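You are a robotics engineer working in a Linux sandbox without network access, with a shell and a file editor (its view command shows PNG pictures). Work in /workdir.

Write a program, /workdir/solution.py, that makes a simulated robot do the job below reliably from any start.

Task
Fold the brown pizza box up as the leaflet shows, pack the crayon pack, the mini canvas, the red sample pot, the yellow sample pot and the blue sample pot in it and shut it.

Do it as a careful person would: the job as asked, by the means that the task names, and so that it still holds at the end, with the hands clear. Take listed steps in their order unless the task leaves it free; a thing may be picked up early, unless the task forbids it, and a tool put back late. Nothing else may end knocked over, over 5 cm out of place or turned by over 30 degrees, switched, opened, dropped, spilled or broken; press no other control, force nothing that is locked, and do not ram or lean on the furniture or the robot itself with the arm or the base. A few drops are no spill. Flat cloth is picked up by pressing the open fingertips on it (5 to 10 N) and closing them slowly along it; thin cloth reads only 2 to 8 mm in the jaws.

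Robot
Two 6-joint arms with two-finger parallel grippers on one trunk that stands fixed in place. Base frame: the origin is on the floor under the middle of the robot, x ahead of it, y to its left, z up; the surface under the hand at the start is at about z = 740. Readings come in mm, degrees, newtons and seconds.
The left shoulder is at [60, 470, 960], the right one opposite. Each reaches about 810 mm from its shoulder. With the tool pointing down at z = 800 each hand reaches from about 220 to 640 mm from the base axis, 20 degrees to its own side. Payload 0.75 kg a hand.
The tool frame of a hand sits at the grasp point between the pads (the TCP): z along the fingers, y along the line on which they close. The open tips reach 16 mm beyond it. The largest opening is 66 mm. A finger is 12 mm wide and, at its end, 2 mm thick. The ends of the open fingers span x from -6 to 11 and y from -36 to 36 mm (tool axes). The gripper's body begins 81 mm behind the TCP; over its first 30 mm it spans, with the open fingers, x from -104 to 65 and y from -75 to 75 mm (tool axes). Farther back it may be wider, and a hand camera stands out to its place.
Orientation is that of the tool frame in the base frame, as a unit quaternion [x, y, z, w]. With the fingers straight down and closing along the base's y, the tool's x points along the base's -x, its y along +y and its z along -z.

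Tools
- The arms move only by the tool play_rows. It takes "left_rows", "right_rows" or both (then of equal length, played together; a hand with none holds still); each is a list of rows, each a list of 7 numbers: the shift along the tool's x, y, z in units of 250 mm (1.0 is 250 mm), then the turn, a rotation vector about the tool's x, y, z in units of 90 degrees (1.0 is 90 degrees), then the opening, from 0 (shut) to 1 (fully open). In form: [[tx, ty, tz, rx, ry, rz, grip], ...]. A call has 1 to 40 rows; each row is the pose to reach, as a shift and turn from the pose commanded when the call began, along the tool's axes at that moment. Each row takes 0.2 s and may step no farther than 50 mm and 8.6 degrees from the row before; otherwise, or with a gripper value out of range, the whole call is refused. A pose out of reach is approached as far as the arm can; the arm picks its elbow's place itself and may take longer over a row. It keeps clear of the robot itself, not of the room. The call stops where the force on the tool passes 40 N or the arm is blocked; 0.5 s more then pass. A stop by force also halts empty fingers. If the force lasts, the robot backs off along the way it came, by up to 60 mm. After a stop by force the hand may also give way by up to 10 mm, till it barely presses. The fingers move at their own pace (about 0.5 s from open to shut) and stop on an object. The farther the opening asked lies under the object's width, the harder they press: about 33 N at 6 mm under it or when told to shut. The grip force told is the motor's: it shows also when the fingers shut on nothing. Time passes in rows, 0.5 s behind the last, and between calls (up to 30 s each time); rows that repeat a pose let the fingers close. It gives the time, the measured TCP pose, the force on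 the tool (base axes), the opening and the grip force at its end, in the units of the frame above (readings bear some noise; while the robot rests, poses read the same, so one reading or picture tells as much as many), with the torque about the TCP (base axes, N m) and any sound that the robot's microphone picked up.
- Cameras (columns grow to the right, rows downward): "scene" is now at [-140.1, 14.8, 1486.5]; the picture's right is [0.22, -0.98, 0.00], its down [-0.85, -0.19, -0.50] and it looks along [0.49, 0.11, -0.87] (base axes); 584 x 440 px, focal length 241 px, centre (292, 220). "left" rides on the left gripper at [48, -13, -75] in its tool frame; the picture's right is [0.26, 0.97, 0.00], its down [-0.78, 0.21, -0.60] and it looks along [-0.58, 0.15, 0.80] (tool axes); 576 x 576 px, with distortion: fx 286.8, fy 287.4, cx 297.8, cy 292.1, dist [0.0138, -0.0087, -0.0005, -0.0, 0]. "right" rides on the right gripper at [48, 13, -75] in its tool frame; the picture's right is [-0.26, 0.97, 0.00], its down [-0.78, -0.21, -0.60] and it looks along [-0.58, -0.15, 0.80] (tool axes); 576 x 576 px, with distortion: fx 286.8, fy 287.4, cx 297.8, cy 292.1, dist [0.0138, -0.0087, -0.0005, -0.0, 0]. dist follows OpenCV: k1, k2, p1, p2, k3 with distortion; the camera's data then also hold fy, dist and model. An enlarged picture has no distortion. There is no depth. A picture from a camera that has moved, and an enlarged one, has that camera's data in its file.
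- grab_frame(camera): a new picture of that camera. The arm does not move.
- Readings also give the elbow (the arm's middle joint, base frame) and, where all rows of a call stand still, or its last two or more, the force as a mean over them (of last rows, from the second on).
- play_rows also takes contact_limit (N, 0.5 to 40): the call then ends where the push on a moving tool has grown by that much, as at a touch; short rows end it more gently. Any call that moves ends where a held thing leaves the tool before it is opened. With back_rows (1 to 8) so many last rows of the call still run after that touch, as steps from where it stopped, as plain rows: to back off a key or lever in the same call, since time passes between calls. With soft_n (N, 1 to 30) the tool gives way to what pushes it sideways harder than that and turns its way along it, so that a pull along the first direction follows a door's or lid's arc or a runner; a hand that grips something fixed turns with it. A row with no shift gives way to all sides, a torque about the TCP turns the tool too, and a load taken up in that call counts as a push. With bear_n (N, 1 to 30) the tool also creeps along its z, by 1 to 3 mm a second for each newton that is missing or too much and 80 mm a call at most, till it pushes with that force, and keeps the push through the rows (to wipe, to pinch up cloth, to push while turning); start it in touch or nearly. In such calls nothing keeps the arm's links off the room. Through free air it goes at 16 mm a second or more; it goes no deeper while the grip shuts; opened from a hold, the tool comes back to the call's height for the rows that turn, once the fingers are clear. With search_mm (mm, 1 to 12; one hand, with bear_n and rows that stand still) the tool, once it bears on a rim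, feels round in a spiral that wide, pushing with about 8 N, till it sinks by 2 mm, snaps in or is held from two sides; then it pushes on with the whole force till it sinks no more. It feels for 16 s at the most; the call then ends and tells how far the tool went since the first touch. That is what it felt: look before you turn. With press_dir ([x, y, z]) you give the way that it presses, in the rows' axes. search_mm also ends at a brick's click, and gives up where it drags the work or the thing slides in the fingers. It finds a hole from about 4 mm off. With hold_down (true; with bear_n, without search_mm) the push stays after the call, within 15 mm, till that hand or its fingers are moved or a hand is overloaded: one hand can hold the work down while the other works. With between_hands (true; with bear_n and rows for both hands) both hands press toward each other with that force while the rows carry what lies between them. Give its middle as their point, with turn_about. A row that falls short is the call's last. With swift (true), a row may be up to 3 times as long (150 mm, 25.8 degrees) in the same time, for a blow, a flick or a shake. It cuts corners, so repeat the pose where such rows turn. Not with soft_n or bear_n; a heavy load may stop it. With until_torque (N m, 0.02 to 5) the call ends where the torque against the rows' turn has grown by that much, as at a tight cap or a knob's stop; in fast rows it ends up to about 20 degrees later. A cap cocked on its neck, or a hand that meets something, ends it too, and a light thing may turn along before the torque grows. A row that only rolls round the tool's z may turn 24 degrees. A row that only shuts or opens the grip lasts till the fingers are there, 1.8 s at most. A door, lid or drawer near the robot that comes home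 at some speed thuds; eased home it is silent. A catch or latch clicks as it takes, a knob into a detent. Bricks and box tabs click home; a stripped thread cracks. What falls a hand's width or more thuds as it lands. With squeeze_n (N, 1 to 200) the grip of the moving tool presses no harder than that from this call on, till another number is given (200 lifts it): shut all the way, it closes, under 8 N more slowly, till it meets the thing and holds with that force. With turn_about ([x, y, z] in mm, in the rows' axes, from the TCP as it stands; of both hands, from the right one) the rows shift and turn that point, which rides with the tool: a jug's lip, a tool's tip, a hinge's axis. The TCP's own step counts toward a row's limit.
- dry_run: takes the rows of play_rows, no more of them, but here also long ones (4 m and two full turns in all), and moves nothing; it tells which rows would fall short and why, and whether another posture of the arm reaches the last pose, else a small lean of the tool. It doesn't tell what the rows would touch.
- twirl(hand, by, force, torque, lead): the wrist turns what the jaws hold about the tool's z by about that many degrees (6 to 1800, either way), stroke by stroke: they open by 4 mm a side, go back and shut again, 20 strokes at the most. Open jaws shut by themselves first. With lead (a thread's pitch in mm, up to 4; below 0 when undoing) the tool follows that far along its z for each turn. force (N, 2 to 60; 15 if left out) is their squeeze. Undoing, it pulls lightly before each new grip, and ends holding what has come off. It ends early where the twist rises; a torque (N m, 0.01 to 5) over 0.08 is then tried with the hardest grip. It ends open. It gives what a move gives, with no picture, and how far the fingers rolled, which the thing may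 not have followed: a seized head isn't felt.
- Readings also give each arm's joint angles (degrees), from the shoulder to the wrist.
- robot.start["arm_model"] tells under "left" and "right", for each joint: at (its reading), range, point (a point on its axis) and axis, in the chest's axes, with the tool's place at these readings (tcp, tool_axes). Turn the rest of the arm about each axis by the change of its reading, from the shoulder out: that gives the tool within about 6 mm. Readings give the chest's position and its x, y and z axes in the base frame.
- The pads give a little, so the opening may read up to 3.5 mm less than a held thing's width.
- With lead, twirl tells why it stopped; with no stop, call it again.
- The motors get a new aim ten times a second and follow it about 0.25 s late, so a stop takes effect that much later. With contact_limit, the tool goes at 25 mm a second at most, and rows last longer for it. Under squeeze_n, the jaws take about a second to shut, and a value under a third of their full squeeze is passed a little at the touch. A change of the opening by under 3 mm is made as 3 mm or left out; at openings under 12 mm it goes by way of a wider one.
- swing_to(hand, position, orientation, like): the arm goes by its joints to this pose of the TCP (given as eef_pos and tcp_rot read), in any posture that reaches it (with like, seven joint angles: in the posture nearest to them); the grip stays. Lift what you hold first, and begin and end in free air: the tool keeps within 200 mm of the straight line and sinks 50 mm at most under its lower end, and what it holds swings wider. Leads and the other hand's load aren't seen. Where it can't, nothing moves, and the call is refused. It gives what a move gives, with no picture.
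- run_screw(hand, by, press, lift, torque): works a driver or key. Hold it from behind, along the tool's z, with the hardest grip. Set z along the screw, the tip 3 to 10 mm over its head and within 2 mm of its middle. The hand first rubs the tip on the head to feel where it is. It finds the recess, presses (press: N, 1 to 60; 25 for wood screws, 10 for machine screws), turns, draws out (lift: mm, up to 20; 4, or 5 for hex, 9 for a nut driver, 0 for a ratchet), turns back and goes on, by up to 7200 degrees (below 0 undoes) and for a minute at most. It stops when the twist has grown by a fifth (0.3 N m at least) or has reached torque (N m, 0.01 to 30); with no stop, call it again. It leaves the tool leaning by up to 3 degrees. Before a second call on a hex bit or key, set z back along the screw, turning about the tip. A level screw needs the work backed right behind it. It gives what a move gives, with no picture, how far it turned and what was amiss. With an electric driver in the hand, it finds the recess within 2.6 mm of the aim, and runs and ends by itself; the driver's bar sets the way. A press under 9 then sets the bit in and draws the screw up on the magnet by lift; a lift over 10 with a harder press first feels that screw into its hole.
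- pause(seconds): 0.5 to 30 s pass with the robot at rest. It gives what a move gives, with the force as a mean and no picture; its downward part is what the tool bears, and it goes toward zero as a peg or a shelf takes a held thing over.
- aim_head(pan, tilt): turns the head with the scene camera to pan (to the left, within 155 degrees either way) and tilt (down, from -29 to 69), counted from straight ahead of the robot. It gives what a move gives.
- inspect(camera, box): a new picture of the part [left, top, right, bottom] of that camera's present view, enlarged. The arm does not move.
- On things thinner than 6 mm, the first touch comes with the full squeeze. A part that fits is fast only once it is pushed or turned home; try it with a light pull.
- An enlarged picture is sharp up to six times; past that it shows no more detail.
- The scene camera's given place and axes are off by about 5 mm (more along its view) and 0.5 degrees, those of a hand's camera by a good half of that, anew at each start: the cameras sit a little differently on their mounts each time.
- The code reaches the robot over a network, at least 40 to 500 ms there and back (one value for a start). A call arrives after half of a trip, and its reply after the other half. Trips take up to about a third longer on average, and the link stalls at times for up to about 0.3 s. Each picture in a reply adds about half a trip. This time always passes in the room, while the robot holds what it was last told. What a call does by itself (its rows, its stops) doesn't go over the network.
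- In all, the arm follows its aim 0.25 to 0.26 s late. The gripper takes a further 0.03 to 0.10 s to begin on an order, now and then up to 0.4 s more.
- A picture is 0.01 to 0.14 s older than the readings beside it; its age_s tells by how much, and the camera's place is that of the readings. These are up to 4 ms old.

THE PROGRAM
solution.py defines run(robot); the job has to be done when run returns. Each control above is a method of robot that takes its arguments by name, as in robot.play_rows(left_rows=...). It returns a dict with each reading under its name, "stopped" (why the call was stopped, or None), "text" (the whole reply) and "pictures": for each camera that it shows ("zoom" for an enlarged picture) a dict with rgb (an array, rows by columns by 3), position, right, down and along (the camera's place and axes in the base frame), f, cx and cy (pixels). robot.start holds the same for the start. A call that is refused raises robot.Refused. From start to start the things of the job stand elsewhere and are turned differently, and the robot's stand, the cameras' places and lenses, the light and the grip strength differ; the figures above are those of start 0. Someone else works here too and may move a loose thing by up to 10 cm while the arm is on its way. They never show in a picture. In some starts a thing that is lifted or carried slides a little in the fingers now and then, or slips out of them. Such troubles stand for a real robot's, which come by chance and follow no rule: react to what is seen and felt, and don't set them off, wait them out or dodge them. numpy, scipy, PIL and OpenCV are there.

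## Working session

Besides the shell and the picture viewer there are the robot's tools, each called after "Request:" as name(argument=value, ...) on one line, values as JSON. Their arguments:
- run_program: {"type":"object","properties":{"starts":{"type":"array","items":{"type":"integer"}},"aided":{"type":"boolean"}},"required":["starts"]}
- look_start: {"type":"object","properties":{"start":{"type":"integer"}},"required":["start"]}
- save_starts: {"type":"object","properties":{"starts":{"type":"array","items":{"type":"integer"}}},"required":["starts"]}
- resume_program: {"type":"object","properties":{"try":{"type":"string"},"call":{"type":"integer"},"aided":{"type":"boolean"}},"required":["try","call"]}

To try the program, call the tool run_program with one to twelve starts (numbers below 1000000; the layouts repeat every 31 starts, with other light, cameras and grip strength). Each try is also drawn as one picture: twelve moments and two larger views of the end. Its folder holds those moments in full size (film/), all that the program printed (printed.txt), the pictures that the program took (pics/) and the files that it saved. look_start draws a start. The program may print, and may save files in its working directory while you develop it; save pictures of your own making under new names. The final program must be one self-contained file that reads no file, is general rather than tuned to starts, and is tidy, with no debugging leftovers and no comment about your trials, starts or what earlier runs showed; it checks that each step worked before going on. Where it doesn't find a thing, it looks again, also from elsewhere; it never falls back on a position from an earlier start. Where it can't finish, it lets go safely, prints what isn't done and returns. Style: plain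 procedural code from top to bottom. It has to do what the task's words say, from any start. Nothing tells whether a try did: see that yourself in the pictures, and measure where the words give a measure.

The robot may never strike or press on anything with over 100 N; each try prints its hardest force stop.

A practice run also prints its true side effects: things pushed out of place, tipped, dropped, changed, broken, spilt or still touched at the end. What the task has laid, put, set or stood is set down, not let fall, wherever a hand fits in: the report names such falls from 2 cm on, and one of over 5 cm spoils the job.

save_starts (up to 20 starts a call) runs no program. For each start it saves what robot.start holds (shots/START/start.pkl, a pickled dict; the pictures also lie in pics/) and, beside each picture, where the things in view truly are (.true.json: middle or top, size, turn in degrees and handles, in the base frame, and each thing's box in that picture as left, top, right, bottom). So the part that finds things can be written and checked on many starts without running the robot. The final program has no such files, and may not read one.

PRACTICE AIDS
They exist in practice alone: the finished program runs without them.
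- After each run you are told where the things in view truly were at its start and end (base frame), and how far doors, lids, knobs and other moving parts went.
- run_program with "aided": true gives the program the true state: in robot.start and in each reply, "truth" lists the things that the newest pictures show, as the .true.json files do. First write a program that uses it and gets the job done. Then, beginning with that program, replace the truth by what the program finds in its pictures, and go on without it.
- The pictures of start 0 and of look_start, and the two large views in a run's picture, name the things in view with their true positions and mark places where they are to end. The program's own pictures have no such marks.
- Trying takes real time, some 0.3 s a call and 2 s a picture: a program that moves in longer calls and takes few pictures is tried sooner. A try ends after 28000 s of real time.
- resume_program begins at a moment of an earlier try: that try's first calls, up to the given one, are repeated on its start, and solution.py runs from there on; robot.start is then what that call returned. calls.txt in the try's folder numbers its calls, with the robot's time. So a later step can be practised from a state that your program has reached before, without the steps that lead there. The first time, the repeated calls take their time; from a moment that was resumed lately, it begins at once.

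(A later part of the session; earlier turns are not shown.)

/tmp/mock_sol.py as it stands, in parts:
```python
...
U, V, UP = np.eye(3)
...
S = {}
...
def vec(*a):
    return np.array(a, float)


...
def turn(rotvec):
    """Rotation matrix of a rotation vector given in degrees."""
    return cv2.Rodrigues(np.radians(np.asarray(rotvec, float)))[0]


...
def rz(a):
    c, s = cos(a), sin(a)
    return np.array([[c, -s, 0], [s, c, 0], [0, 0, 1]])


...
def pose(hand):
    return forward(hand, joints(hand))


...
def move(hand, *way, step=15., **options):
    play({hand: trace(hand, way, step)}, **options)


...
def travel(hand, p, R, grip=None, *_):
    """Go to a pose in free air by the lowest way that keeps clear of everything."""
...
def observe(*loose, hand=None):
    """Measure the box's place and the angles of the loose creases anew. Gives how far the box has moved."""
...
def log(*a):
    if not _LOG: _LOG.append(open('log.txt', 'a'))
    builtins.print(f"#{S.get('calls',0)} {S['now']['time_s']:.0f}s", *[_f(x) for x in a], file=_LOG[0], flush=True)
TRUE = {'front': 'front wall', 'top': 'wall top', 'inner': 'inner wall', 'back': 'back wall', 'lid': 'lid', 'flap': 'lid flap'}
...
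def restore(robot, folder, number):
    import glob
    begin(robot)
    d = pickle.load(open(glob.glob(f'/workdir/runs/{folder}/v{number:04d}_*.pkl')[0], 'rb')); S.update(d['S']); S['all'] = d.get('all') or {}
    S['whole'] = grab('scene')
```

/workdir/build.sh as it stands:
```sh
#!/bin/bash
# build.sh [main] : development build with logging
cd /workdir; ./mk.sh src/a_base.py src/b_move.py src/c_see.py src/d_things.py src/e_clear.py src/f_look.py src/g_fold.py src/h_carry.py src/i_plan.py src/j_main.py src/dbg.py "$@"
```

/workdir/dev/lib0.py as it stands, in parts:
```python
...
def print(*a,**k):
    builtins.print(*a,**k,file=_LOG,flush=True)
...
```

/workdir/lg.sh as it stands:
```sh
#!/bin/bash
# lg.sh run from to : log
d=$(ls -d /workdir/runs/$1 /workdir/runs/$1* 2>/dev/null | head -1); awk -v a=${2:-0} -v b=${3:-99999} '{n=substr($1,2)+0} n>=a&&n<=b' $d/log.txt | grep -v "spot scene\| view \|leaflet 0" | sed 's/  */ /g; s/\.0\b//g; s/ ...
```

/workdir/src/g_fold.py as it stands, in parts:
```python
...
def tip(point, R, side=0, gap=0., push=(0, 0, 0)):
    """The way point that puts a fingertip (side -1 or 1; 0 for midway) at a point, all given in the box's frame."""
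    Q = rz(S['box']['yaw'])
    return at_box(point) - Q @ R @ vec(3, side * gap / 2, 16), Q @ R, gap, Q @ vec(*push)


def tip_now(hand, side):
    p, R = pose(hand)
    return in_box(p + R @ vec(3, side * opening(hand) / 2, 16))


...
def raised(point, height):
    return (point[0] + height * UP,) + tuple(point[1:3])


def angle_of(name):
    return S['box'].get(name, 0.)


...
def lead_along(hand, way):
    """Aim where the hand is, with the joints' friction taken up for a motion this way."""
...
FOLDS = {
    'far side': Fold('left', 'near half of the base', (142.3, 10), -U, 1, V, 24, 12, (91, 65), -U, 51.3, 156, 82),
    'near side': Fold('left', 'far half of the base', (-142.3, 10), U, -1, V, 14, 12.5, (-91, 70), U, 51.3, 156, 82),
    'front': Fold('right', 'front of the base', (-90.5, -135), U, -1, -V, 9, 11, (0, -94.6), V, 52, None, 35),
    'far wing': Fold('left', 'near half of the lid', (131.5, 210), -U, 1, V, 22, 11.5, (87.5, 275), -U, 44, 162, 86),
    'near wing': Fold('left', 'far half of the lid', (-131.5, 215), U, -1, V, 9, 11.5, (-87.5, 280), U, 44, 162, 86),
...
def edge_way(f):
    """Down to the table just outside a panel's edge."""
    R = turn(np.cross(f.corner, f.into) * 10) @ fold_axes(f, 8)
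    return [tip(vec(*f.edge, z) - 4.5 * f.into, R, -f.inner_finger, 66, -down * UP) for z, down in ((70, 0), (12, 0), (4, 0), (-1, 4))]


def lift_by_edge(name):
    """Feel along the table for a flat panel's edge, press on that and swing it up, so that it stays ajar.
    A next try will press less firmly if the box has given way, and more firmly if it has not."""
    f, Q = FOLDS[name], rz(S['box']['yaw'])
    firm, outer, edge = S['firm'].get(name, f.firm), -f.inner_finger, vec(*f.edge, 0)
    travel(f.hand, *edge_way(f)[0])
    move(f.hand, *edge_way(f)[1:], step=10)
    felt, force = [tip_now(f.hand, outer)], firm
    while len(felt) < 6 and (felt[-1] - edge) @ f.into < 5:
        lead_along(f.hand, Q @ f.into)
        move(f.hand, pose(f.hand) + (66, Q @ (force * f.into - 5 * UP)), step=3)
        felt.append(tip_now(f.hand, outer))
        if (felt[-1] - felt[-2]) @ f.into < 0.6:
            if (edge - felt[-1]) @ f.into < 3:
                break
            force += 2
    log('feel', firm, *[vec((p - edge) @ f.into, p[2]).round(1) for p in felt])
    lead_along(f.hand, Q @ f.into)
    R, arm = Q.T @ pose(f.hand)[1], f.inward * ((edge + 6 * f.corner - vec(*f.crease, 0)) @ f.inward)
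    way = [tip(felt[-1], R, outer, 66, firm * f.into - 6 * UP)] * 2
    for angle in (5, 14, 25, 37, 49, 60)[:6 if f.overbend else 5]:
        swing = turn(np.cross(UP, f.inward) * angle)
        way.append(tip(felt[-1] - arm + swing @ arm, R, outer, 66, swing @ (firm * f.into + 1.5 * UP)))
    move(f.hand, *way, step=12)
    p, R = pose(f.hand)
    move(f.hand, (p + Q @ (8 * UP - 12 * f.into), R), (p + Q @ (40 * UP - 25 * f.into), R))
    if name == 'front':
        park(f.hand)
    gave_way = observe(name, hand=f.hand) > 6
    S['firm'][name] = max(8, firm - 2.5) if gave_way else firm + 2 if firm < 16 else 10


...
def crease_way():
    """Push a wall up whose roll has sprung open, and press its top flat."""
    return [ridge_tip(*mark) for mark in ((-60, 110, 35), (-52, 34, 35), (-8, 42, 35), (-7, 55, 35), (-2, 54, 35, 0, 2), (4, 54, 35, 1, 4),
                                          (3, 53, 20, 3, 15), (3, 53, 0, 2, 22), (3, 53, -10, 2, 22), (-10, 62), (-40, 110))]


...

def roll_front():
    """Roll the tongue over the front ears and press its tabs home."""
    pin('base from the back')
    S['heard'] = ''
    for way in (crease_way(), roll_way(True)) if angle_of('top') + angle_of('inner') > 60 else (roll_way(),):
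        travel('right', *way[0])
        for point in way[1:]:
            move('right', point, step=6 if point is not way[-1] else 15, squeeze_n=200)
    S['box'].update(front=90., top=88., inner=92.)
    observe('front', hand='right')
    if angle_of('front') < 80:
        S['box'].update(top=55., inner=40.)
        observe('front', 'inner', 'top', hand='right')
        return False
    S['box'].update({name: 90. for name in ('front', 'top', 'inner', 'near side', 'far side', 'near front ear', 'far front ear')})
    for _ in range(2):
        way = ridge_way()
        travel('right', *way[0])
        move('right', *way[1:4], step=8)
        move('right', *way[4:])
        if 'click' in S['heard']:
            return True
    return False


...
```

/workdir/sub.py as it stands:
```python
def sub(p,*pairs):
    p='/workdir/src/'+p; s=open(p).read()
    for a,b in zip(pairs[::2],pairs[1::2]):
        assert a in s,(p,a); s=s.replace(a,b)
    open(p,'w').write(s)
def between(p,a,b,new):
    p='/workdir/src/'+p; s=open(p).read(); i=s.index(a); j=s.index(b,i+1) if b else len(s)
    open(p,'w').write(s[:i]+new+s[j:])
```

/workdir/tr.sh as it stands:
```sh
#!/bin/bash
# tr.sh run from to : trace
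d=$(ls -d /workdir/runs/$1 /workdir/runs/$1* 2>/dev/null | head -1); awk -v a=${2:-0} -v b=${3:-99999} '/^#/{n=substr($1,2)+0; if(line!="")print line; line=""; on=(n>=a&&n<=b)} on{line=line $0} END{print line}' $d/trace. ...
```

```bash
cd /workdir; d=$(ls runs | grep _start105 | tail -1); ./lg.sh $d; ./tr.sh $d | sed 's/roll_front //; s/r tip.*err/err/; s/ pin.*//' | head -60
```

```text
#337 740s plan roll [390.2 80.9 1.9] (far wing [390 -45 0] 11) least 11
#337 740s STEP roll
#338 740s see [390.3 80.9 1.9] 0.99 [1.3 -5.1 -0.1] {top=(54.1 38.7) inner=(45.8 64.7)}
#365 806s see [390.4 81.2 2] 0.76 [1.4 -4.8 -1] {front=(48 52.2) top=(88 42.8) inner=(92.2 64.9)}
#367 806s see [390.3 81 2] 0.89 [1.3 -5 -1] {front=(53.4 52.2) top=(49.4 42.8) inner=(50.4 64.9)}
#368 806s plan roll [390.3 81 2] (far wing [390 -45 0] 11) least 11
#368 806s STEP roll
#369 806s see [390.4 81.2 2] 0.99 [1.4 -4.8 -1] {top=(50 42.8) inner=(51.7 64.9)}
#392 876s STOP stopped in row 4 (left hand): the force on the tool passed its limit at 40 N (the readings are from after the 
#399 882s see [390 80.5 1.9] 0.76 [1 -5.5 -0.1] {front=(45.6 52.2) top=(88.1 43.6) inner=(92.2 65.7)}
#401 882s see [390.1 80.3 1.9] 0.96 [1.1 -5.7 -0.1] {front=(51.6 52.2) top=(55.5 43.6) inner=(46.8 65.7)}
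#402 882s plan roll [390.1 80.3 1.9] (far wing [390 -45 0] 11) least 11
#402 882s STEP roll
#403 882s see [390.1 80.5 1.9] 0.99 [1.1 -5.5 -0.1] {top=(55.2 43.6) inner=(47 65.6)}
#430 956s see [390.2 79.9 1.8] 0.95 [1.2 -5.1 -0.2] {front=(89.3 89.6) top=(89.2 75) inner=(93.2 104)}
#432 965s >> heard: click, click
#433 968s GAVE UP enough
#339 travel err [0.1 -1.4 1.6] F [-0.9 -0.2 -0.5] g 0
#340 err [0.8 -0.8 2] F [-0.2 0.2 -0.2] g 0
#341 {front=83.2} err [0.9 -2.3 0.3] F [-1.1 -1.1 -0.5] g 0
#342 {front=78} err [1.1 -1.3 2.3] F [-0.9 -0.9 -0.3] g 0
#343 {front=82.4} err [1.5 -1.2 3.8] F [-2 -1.8 1.2] g 0
#344 {front=88.6 top=43.2} err [1.2 -1.1 3.9] F [-0.9 -2.1 3.9] g 0
#345 {top=64.7 inner=58.9} err [1.2 0.1 3.3] F [1.2 -2.3 12.5] g 0
#346 {top=74.7 inner=53.9} err [1.3 1.2 1.9] F [3.4 1.1 18.7] g 0
#347 {inner=49.8} err [1.6 1.2 1.3] F [0.2 -4.2 18.7] g 0
#348 {front=52.2 top=42.8 inner=57.2} err [0.1 -1.2 1.7] F [0.6 0.7 -0.7] g 0
#349 err [1.4 -1.3 1.3] F [3.1 3.1 0.2] g 0
#350 travel err [0.9 -0.1 2.3] F [1.3 0.9 0.7] g 66.1
#351 err [-0.1 -0.4 1.4] F [-0.4 -1.3 -0.6] g 66.1
#352 err [-1 -0.9 1.7] F [-0.3 0.1 -0.7] g 66.1
#353 {front=81.9} err [-1.4 -1.8 -2.1] F [-0.3 -1.8 -1.4] g 66.1
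#354 {front=87.8 inner=63.8} err [-2.8 -0.7 -1.4] F [-1.1 -1.8 -1.4] g 36.4
#355 {top=50 inner=77.9} err [-1.6 0.3 0.2] F [-5.3 -7.2 -1.8] g 26.9
#356 {top=56.9 inner=89} err [-2.5 0.6 1] F [-2.2 -4.4 -1] g 26.9
#357 {top=59.3 inner=99.4} err [-3.9 -0.6 -1.9] F [-1.1 -1.2 -1.9] g 26.9
#358 {inner=107.4} err [-2.9 0.2 0.5] F [-3.7 -3.9 -1.5] g 17.9
#359 {top=65.3 inner=109.9} err [-1.5 0.9 0.4] F [4.7 7.8 -1.4] g 10.1
#360 {front=90 top=70 yaw=3} err [-1.1 -0.9 0] F [0.8 0.5 -0.1] g 5.6
#361 err [-1.3 0.7 0.1] F [5.8 8.6 14.2] g 5.3
#362 {top=64.4 inner=103.3} err [-2.3 -0.5 1.3] F [1 0.3 0.2] g 25.5
#363 {front=52.2 top=42.8 inner=64.9} err [-1 -0.4 2.9] F [-4.6 -4.1 -1.7] g 25.5
#370 travel err [1.1 -1.9 -0.1] F [0.8 1.4 -1.5] g 0
#371 err [-1.1 -1.4 1.4] F [-1.5 -0.6 -0.3] g 0
#372 {front=84} err [-0.5 -1.8 0.7] F [-0.7 -1.4 0.1] g 0
#373 {front=77.5} err [0.2 -0.4 2.8] F [1.5 0.5 -0.5] g 0
#374 {front=80.4} err [0.3 -2.1 4.3] F [-2.1 -2.4 0.4] g 0
#375 {front=86.4 top=51} err [0.2 -1.4 4] F [1.5 -1.4 4.2] g 0
#376 {top=69.6 inner=57.7} err [0.1 2.1 3.3] F [4.1 2.8 12.8] g 0
#377 {top=74.8 inner=49.6 yaw=2} err [0.3 1.6 1.8] F [0.4 -2 17] g 0
#378 {inner=46.1} err [0.7 1.4 1.1] F [-0.8 -3.2 17.9] g 0
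#379 {front=52.2 top=43.6 inner=56.3} err [0.2 0.3 1.4] F [-0.9 -1.6 -0.7] g 0
#380 err [0.4 -0.2 2.1] F [0.6 1.7 0.2] g 0
#381 travel err [0.2 -0.5 2.7] F [0.5 0.1 -0.7] g 66.1
#382 err [-0.2 -1.1 1.2] F [-1.6 -1.4 0.1] g 66.1
#383 err [-0.1 -0.3 1] F [-1.5 -0.8 -0.5] g 66.1
#384 {front=81.8} err [-2.1 -2.1 -2.6] F [-2.3 -3.2 -0.5] g 66.1
#385 {front=87.6 inner=64.4} err [-2.5 -1 -2.2] F [1.8 0.3 -1.1] g 36.1
#386 {top=50.5 inner=77.5} err [-2.3 -0.6 0.6] F [-5.4 -7.1 -0.9] g 27.2
#387 {top=56.6 inner=87.5} err [-2.1 0.7 2.7] F [-5 -6.1 0.2] g 27.4
#388 {top=61.3 inner=97.9} err [-2.3 -0.8 -1.5] F [-2.5 -1.7 -0.7] g 26.6
#389 {inner=105.3} err [-2.1 0.3 0.2] F [-3.9 -4.7 -0.9] g 17.9
#390 {front=89.7 top=66.8 inner=109.7 y=87 yaw=3} err [-0.2 0.2 1] F [-2.6 -1.4 -1.8] g 9.8
#391 {inner=111.9} err [-0.2 -0.9 1.1] F [3.1 4.3 -0.3] g 5.6
#392 {top=70.6 inner=109.5 y=86 yaw=2}
#395 err [-4.4 -0.3 -5.4] F [-3.1 -2.4 8.1] g 6.2
#396 {top=64.9 inner=101.9} err [-2.2 0.4 -3.7] F [5.8 7.9 -0.7] g 25.5
#397 {front=52.2 top=43.6 inner=65.7} err [-1.3 -0.2 0.3] F [1.6 2.1 0.1] g 25.5
#404 travel err [0.5 0.9 1.8] F [0.2 0.8 -0.7] g 0
#405 err [-1 -0.4 -0.3] F [0.6 -0 -0.5] g 0
#406 {front=84.1} err [0.4 -1.8 0.2] F [-2 -2.5 0.1] g 0
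#407 {front=80.5} err [0.5 -0.9 0.7] F [-0.8 -0.8 -0.3] g 0
#408 {front=83.9} err [0.9 -1.3 2.6] F [0.3 -0.8 1.3] g 0
#409 {front=90.5 top=51 far fe=92.4} err [1 -0.3 2.3] F [-0.5 -2 4.3] g 0
#410 {top=69.3 inner=60.3} err [1.1 -0.1 2.1] F [0.2 -3.1 12.6] g 0
#411 {top=90.5 far fe=89.5} err [0.8 0.5 0.6] F [6.1 5.1 22.2] g 0
#412 {top=98.1 near side=90} err [1.4 1.5 0] F [7.5 8.4 20.6] g 0
```

```bash
cd /workdir; cat > /tmp/ed.py <<'E'
exec(open('/workdir/sub.py').read())
sub('g_fold.py', "(3, 53, 20, 3, 15), (3, 53, 0, 2, 22), (3, 53, -10, 2, 22)", "(2, 53, 20, 2, 15), (2, 53, 0, 1, 23), (1.5, 53, -10, 0, 25)")
E
python3 /tmp/ed.py
cat > /tmp/exp_edge.py <<'E'
def lift2(name, firm, down, slow=True):
    f, Q = FOLDS[name], rz(S['box']['yaw'])
    outer, edge = -f.inner_finger, vec(*f.edge, 0)
    travel(f.hand, *edge_way(f)[0])
    move(f.hand, *edge_way(f)[1:], step=10)
    felt, force = [tip_now(f.hand, outer)], firm
    while len(felt) < 6 and (felt[-1] - edge) @ f.into < 5:
        lead_along(f.hand, Q @ f.into)
        p, R = pose(f.hand)
        move(f.hand, (p - max(0, felt[-1][2] - felt[0][2]) * UP, R, 66, Q @ (force * f.into - down * UP)), step=3)
        felt.append(tip_now(f.hand, outer))
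        if (felt[-1] - felt[-2]) @ f.into < 0.6:
            if (edge - felt[-1]) @ f.into < 3:
                break
            force += 2
    lead_along(f.hand, Q @ f.into)
    R, arm = Q.T @ pose(f.hand)[1], f.inward * ((edge + 6 * f.corner - vec(*f.crease, 0)) @ f.inward)
    more = []
    for d in np.arange(down, 2, -2) if slow else ():
        move(f.hand, tip(felt[-1], R, outer, 66, firm * f.into - d * UP), rest=False); more.append(tip_now(f.hand, outer))
    way = []
    for angle in (5, 14, 25, 37, 49, 60)[:6 if f.overbend else 5]:
        swing = turn(np.cross(UP, f.inward) * angle)
        way.append(tip(felt[-1] - arm + swing @ arm, R, outer, 66, swing @ (firm * f.into + 1.5 * UP)))
    move(f.hand, *way, step=12)
    p, R = pose(f.hand)
    move(f.hand, (p + Q @ (8 * UP - 12 * f.into), R), (p + Q @ (40 * UP - 25 * f.into), R))
    moved = observe(name, hand=f.hand)
    fmt = lambda P: ' '.join('%.1f/%.1f' % ((p - edge) @ f.into, p[2]) for p in P)
    builtins.print(name, firm, down, fmt(felt), '|', fmt(more), '->', S['all']['box ' + TRUE[name]]['now'], 'moved %.1f' % moved)
    return angle_of(name) > 7
E
cat > /tmp/exp1.py <<'E'
def run(robot):
    restore(robot, '089_start118', 421)
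    for firm, down in ((11.5, 7), (11.5, 9), (11.5, 12), (13.5, 9), (13.5, 12)):
        if lift2('near wing', firm, down): break
E
./build.sh /tmp/exp_edge.py /tmp/exp1.py; ls runs/089_start118/v042*
```

```text
runs/089_start118/v0421_zoom.pkl
runs/089_start118/v0429_zoom.pkl
```

Request:
resume_program(try="089_start118", call=420, aided=true)

```text
start 118: the program ran to its end; ended at 1148 s after 25 calls; force stops 0; side effects: kit box lid is still touched; picture: runs/097_start118/film.png
truly, at the start (base frame, mm): brown pizza box middle [461.0, 178.0, 741.0], turned -11.0 degrees; crayon pack middle [504.0, -158.0, 748.0], turned 171.0 degrees; brown pizza box inside top [461.0, 179.0, 742.0], turned -11.0 degrees; mini canvas middle [364.0, -174.0, 748.0], turned -1.0 degrees; red sample pot middle [661.0, -232.0, 749.0], turned 152.0 degrees; yellow sample pot middle [567.0, -44.0, 749.0], turned 163.0 degrees; blue sample pot middle [629.0, -145.0, 749.0], turned 60.0 degrees; brown pizza box left front ear middle [323.0, 81.0, 741.0], turned to -0.0 degrees (shut 90.0, open 0.0); brown pizza box left side middle [346.0, 200.0, 741.0], turned to 0.0 degrees (shut 90.0, open 0.0); brown pizza box wall top middle [432.0, 31.0, 741.0], turned to -0.0 degrees (shut 90.0, open 0.0); brown pizza box front wall middle [438.0, 59.0, 741.0], turned to -0.0 degrees (shut 90.0, open 0.0); brown pizza box inner wall middle [427.0, 4.0, 741.0], turned to -0.0 degrees (shut 90.0, open 0.0); brown pizza box left back ear middle [369.0, 318.0, 741.0], turned to 0.0 degrees (shut 90.0, open 0.0); brown pizza box right front ear middle [552.0, 36.0, 741.0], turned to -0.0 degrees (shut 90.0, open 0.0); brown pizza box right side middle [575.0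, 156.0, 741.0], turned to 0.0 degrees (shut 90.0, open 0.0); brown pizza box back wall middle [483.0, 296.0, 741.0], turned to -0.0 degrees (shut 90.0, open 0.0)
truly, at the end (base frame, mm): brown pizza box middle [398.0, -62.0, 741.0], turned -11.0 degrees; crayon pack middle [524.0, -220.0, 748.0], turned 119.0 degrees; brown pizza box inside top [399.0, -61.0, 742.0], turned -11.0 degrees; mini canvas middle [552.0, -124.0, 748.0], turned -91.0 degrees; red sample pot middle [661.0, -232.0, 749.0], turned 152.0 degrees; yellow sample pot middle [567.0, -44.0, 749.0], turned 163.0 degrees; blue sample pot middle [629.0, -145.0, 749.0], turned 60.0 degrees; brown pizza box back wall middle [422.0, 56.0, 741.0], turned to -0.2 degrees (shut 90.0, open 0.0); brown pizza box right back ear middle [479.0, 17.0, 767.0], turned to 88.6 degrees (shut 90.0, open 0.0); brown pizza box lid middle [445.0, 171.0, 741.0], turned to 0.2 degrees (shut 90.0, open 0.0); brown pizza box left lid wing middle [341.0, 196.0, 750.0], turned to 26.0 degrees (shut 90.0, open 0.0); brown pizza box left back ear middle [354.0, 41.0, 767.0], turned to 90.1 degrees (shut 90.0, open 0.0); brown pizza box right lid wing middle [529.0, 158.0, 762.0], turned to 96.3 degrees (shut 90.0, open 0.0); brown pizza box right side middle [488.0, -80.0, 767.0], turned to 89.6 degrees (shut 90.0, open 0.0); brown pizza box left side middle [309.0, -44.0, 767.0], turned to 89.2 degrees (shut 90.0, open 0.0); brown pizza box lid flap middle [467.0, 282.0, 741.0], turned to 0.6 degrees (shut 90.0, open 0.0)
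truly, parts that move: brown pizza box left front ear turns from 90 (shut) to 0 (open) degrees: -0 at the start, -23.3 to 157.2 on the way, 89.6 at the end; brown pizza box left side turns from 90 (shut) to 0 (open) degrees: 0 at the start, 0 to 147.5 on the way, 89.2 at the end; brown pizza box wall top turns from 90 (shut) to 0 (open) degrees: -0 at the start, -0.1 to 102.4 on the way, 89.9 at the end; brown pizza box front wall turns from 90 (shut) to 0 (open) degrees: -0 at the start, -0 to 90.8 on the way, 89.5 at the end; brown pizza box inner wall turns from 90 (shut) to 0 (open) degrees: -0 at the start, -0 to 106.1 on the way, 89.4 at the end; brown pizza box left back ear turns from 90 (shut) to 0 (open) degrees: 0 at the start, -23.3 to 155.7 on the way, 90.1 at the end; brown pizza box right front ear turns from 90 (shut) to 0 (open) degrees: -0 at the start, -27.7 to 155.2 on the way, 89.6 at the end; brown pizza box right side turns from 90 (shut) to 0 (open) degrees: 0 at the start, 0 to 150.4 on the way, 89.6 at the end
near wing 11.5 7 -5.8/1.1 0.9/1.6 1.5/1.2 | 1.9/1.3 1.9/1.4 2.0/1.4 -> 3.4 moved 1.4
near wing 11.5 9 -6.3/1.2 -0.6/1.4 0.8/1.1 0.9/1.1 | 1.0/1.0 1.0/1.0 1.2/1.2 1.5/1.2 -> 26.0 moved 1.0
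```

```bash
cd /workdir; cat > /tmp/exp1.py <<'E'
def run(robot):
    restore(robot, '089_start118', 421)
    for firm, down in ((11.5, 11), (13.5, 11), (13.5, 12)):
        if lift2('near wing', firm, down): break
E
./build.sh /tmp/exp_edge.py /tmp/exp1.py
```

```text
(no output)
```

Request:
resume_program(try="089_start118", call=420, aided=true)

```text
start 118: the program ran to its end; ended at 1131 s after 16 calls; force stops 0; side effects: kit box lid is still touched; picture: runs/098_start118/film.png
truly, at the start (base frame, mm): brown pizza box middle [461.0, 178.0, 741.0], turned -11.0 degrees; crayon pack middle [504.0, -158.0, 748.0], turned 171.0 degrees; brown pizza box inside top [461.0, 179.0, 742.0], turned -11.0 degrees; mini canvas middle [364.0, -174.0, 748.0], turned -1.0 degrees; red sample pot middle [661.0, -232.0, 749.0], turned 152.0 degrees; yellow sample pot middle [567.0, -44.0, 749.0], turned 163.0 degrees; blue sample pot middle [629.0, -145.0, 749.0], turned 60.0 degrees; brown pizza box left front ear middle [323.0, 81.0, 741.0], turned to -0.0 degrees (shut 90.0, open 0.0); brown pizza box left side middle [346.0, 200.0, 741.0], turned to 0.0 degrees (shut 90.0, open 0.0); brown pizza box wall top middle [432.0, 31.0, 741.0], turned to -0.0 degrees (shut 90.0, open 0.0); brown pizza box front wall middle [438.0, 59.0, 741.0], turned to -0.0 degrees (shut 90.0, open 0.0); brown pizza box inner wall middle [427.0, 4.0, 741.0], turned to -0.0 degrees (shut 90.0, open 0.0); brown pizza box left back ear middle [369.0, 318.0, 741.0], turned to 0.0 degrees (shut 90.0, open 0.0); brown pizza box right front ear middle [552.0, 36.0, 741.0], turned to -0.0 degrees (shut 90.0, open 0.0); brown pizza box right side middle [575.0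, 156.0, 741.0], turned to 0.0 degrees (shut 90.0, open 0.0); brown pizza box back wall middle [483.0, 296.0, 741.0], turned to -0.0 degrees (shut 90.0, open 0.0)
truly, at the end (base frame, mm): brown pizza box middle [399.0, -62.0, 741.0], turned -11.0 degrees; crayon pack middle [524.0, -220.0, 748.0], turned 119.0 degrees; brown pizza box inside top [399.0, -61.0, 742.0], turned -11.0 degrees; mini canvas middle [552.0, -124.0, 748.0], turned -91.0 degrees; red sample pot middle [661.0, -232.0, 749.0], turned 152.0 degrees; yellow sample pot middle [567.0, -44.0, 749.0], turned 163.0 degrees; blue sample pot middle [629.0, -145.0, 749.0], turned 60.0 degrees; brown pizza box back wall middle [421.0, 57.0, 741.0], turned to -0.2 degrees (shut 90.0, open 0.0); brown pizza box right back ear middle [478.0, 18.0, 767.0], turned to 88.6 degrees (shut 90.0, open 0.0); brown pizza box left lid wing middle [340.0, 196.0, 750.0], turned to 24.6 degrees (shut 90.0, open 0.0); brown pizza box lid middle [443.0, 172.0, 741.0], turned to 0.2 degrees (shut 90.0, open 0.0); brown pizza box left back ear middle [354.0, 41.0, 767.0], turned to 90.1 degrees (shut 90.0, open 0.0); brown pizza box right lid wing middle [528.0, 159.0, 762.0], turned to 96.3 degrees (shut 90.0, open 0.0); brown pizza box right side middle [488.0, -79.0, 767.0], turned to 89.7 degrees (shut 90.0, open 0.0); brown pizza box lid flap middle [465.0, 283.0, 741.0], turned to 0.6 degrees (shut 90.0, open 0.0); brown pizza box left side middle [309.0, -45.0, 767.0], turned to 89.2 degrees (shut 90.0, open 0.0)
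truly, parts that move: brown pizza box left front ear turns from 90 (shut) to 0 (open) degrees: -0 at the start, -0 to -0 on the way, -0 at the end; brown pizza box left side turns from 90 (shut) to 0 (open) degrees: 0 at the start, 0 to 89.2 on the way, 89.2 at the end; brown pizza box wall top turns from 90 (shut) to 0 (open) degrees: -0 at the start, -0 to -0 on the way, -0 at the end; brown pizza box front wall turns from 90 (shut) to 0 (open) degrees: -0 at the start, -0 to -0 on the way, -0 at the end; brown pizza box inner wall turns from 90 (shut) to 0 (open) degrees: -0 at the start, -0 to -0 on the way, -0 at the end; brown pizza box left back ear turns from 90 (shut) to 0 (open) degrees: 0 at the start, 0 to 90.1 on the way, 90.1 at the end; brown pizza box right front ear turns from 90 (shut) to 0 (open) degrees: -0 at the start, -0 to -0 on the way, -0 at the end; brown pizza box right side turns from 90 (shut) to 0 (open) degrees: 0 at the start, 0 to 89.7 on the way, 89.7 at the end
near wing 11.5 11 -6.0/1.1 -4.5/1.4 -0.6/1.2 1.4/1.5 1.7/1.2 | 1.7/1.1 1.7/1.0 1.9/1.0 2.0/1.0 2.0/1.1 -> 24.6 moved 1.3
```

```bash
cd /workdir; cat > /tmp/ed.py <<'E'
exec(open('/workdir/sub.py').read())
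sub('g_fold.py', '''    firm, outer, edge = S['firm'].get(name, f.firm), -f.inner_finger, vec(*f.edge, 0)
''', '''    (firm, down), outer, edge = S['firm'].get(name, (f.firm, 9)), -f.inner_finger, vec(*f.edge, 0)
''', '''        move(f.hand, pose(f.hand) + (66, Q @ (force * f.into - 5 * UP)), step=3)
''', '''        move(f.hand, raised(pose(f.hand), min(0, felt[0][2] - felt[-1][2])) + (66, Q @ (force * f.into - down * UP)), step=3)
''', '''    way = [tip(felt[-1], R, outer, 66, firm * f.into - 6 * UP)] * 2
''', '''    way = [tip(felt[-1], R, outer, 66, firm * f.into - push * UP) for push in np.linspace(down + 1, 2, 9)]
''', '''    S['firm'][name] = max(8, firm - 2.5) if gave_way else firm + 2 if firm < 16 else 10
''', '''    S['firm'][name] = max(8, firm - 2.5) if gave_way else firm + 2 if firm < 16 else 10, S['random'].uniform(7, 13)
''', "log('feel', firm, *[", "log('feel', firm, down, *[",
'''    A next try will press less firmly if the box has given way, and more firmly if it has not."""''', '''    A next try will press less firmly if the box has given way, more firmly if it has not, and bear differently on the table."""''')
E
python3 /tmp/ed.py; ./build.sh; cp -r src old/src_099
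```

```text
(no output)
```

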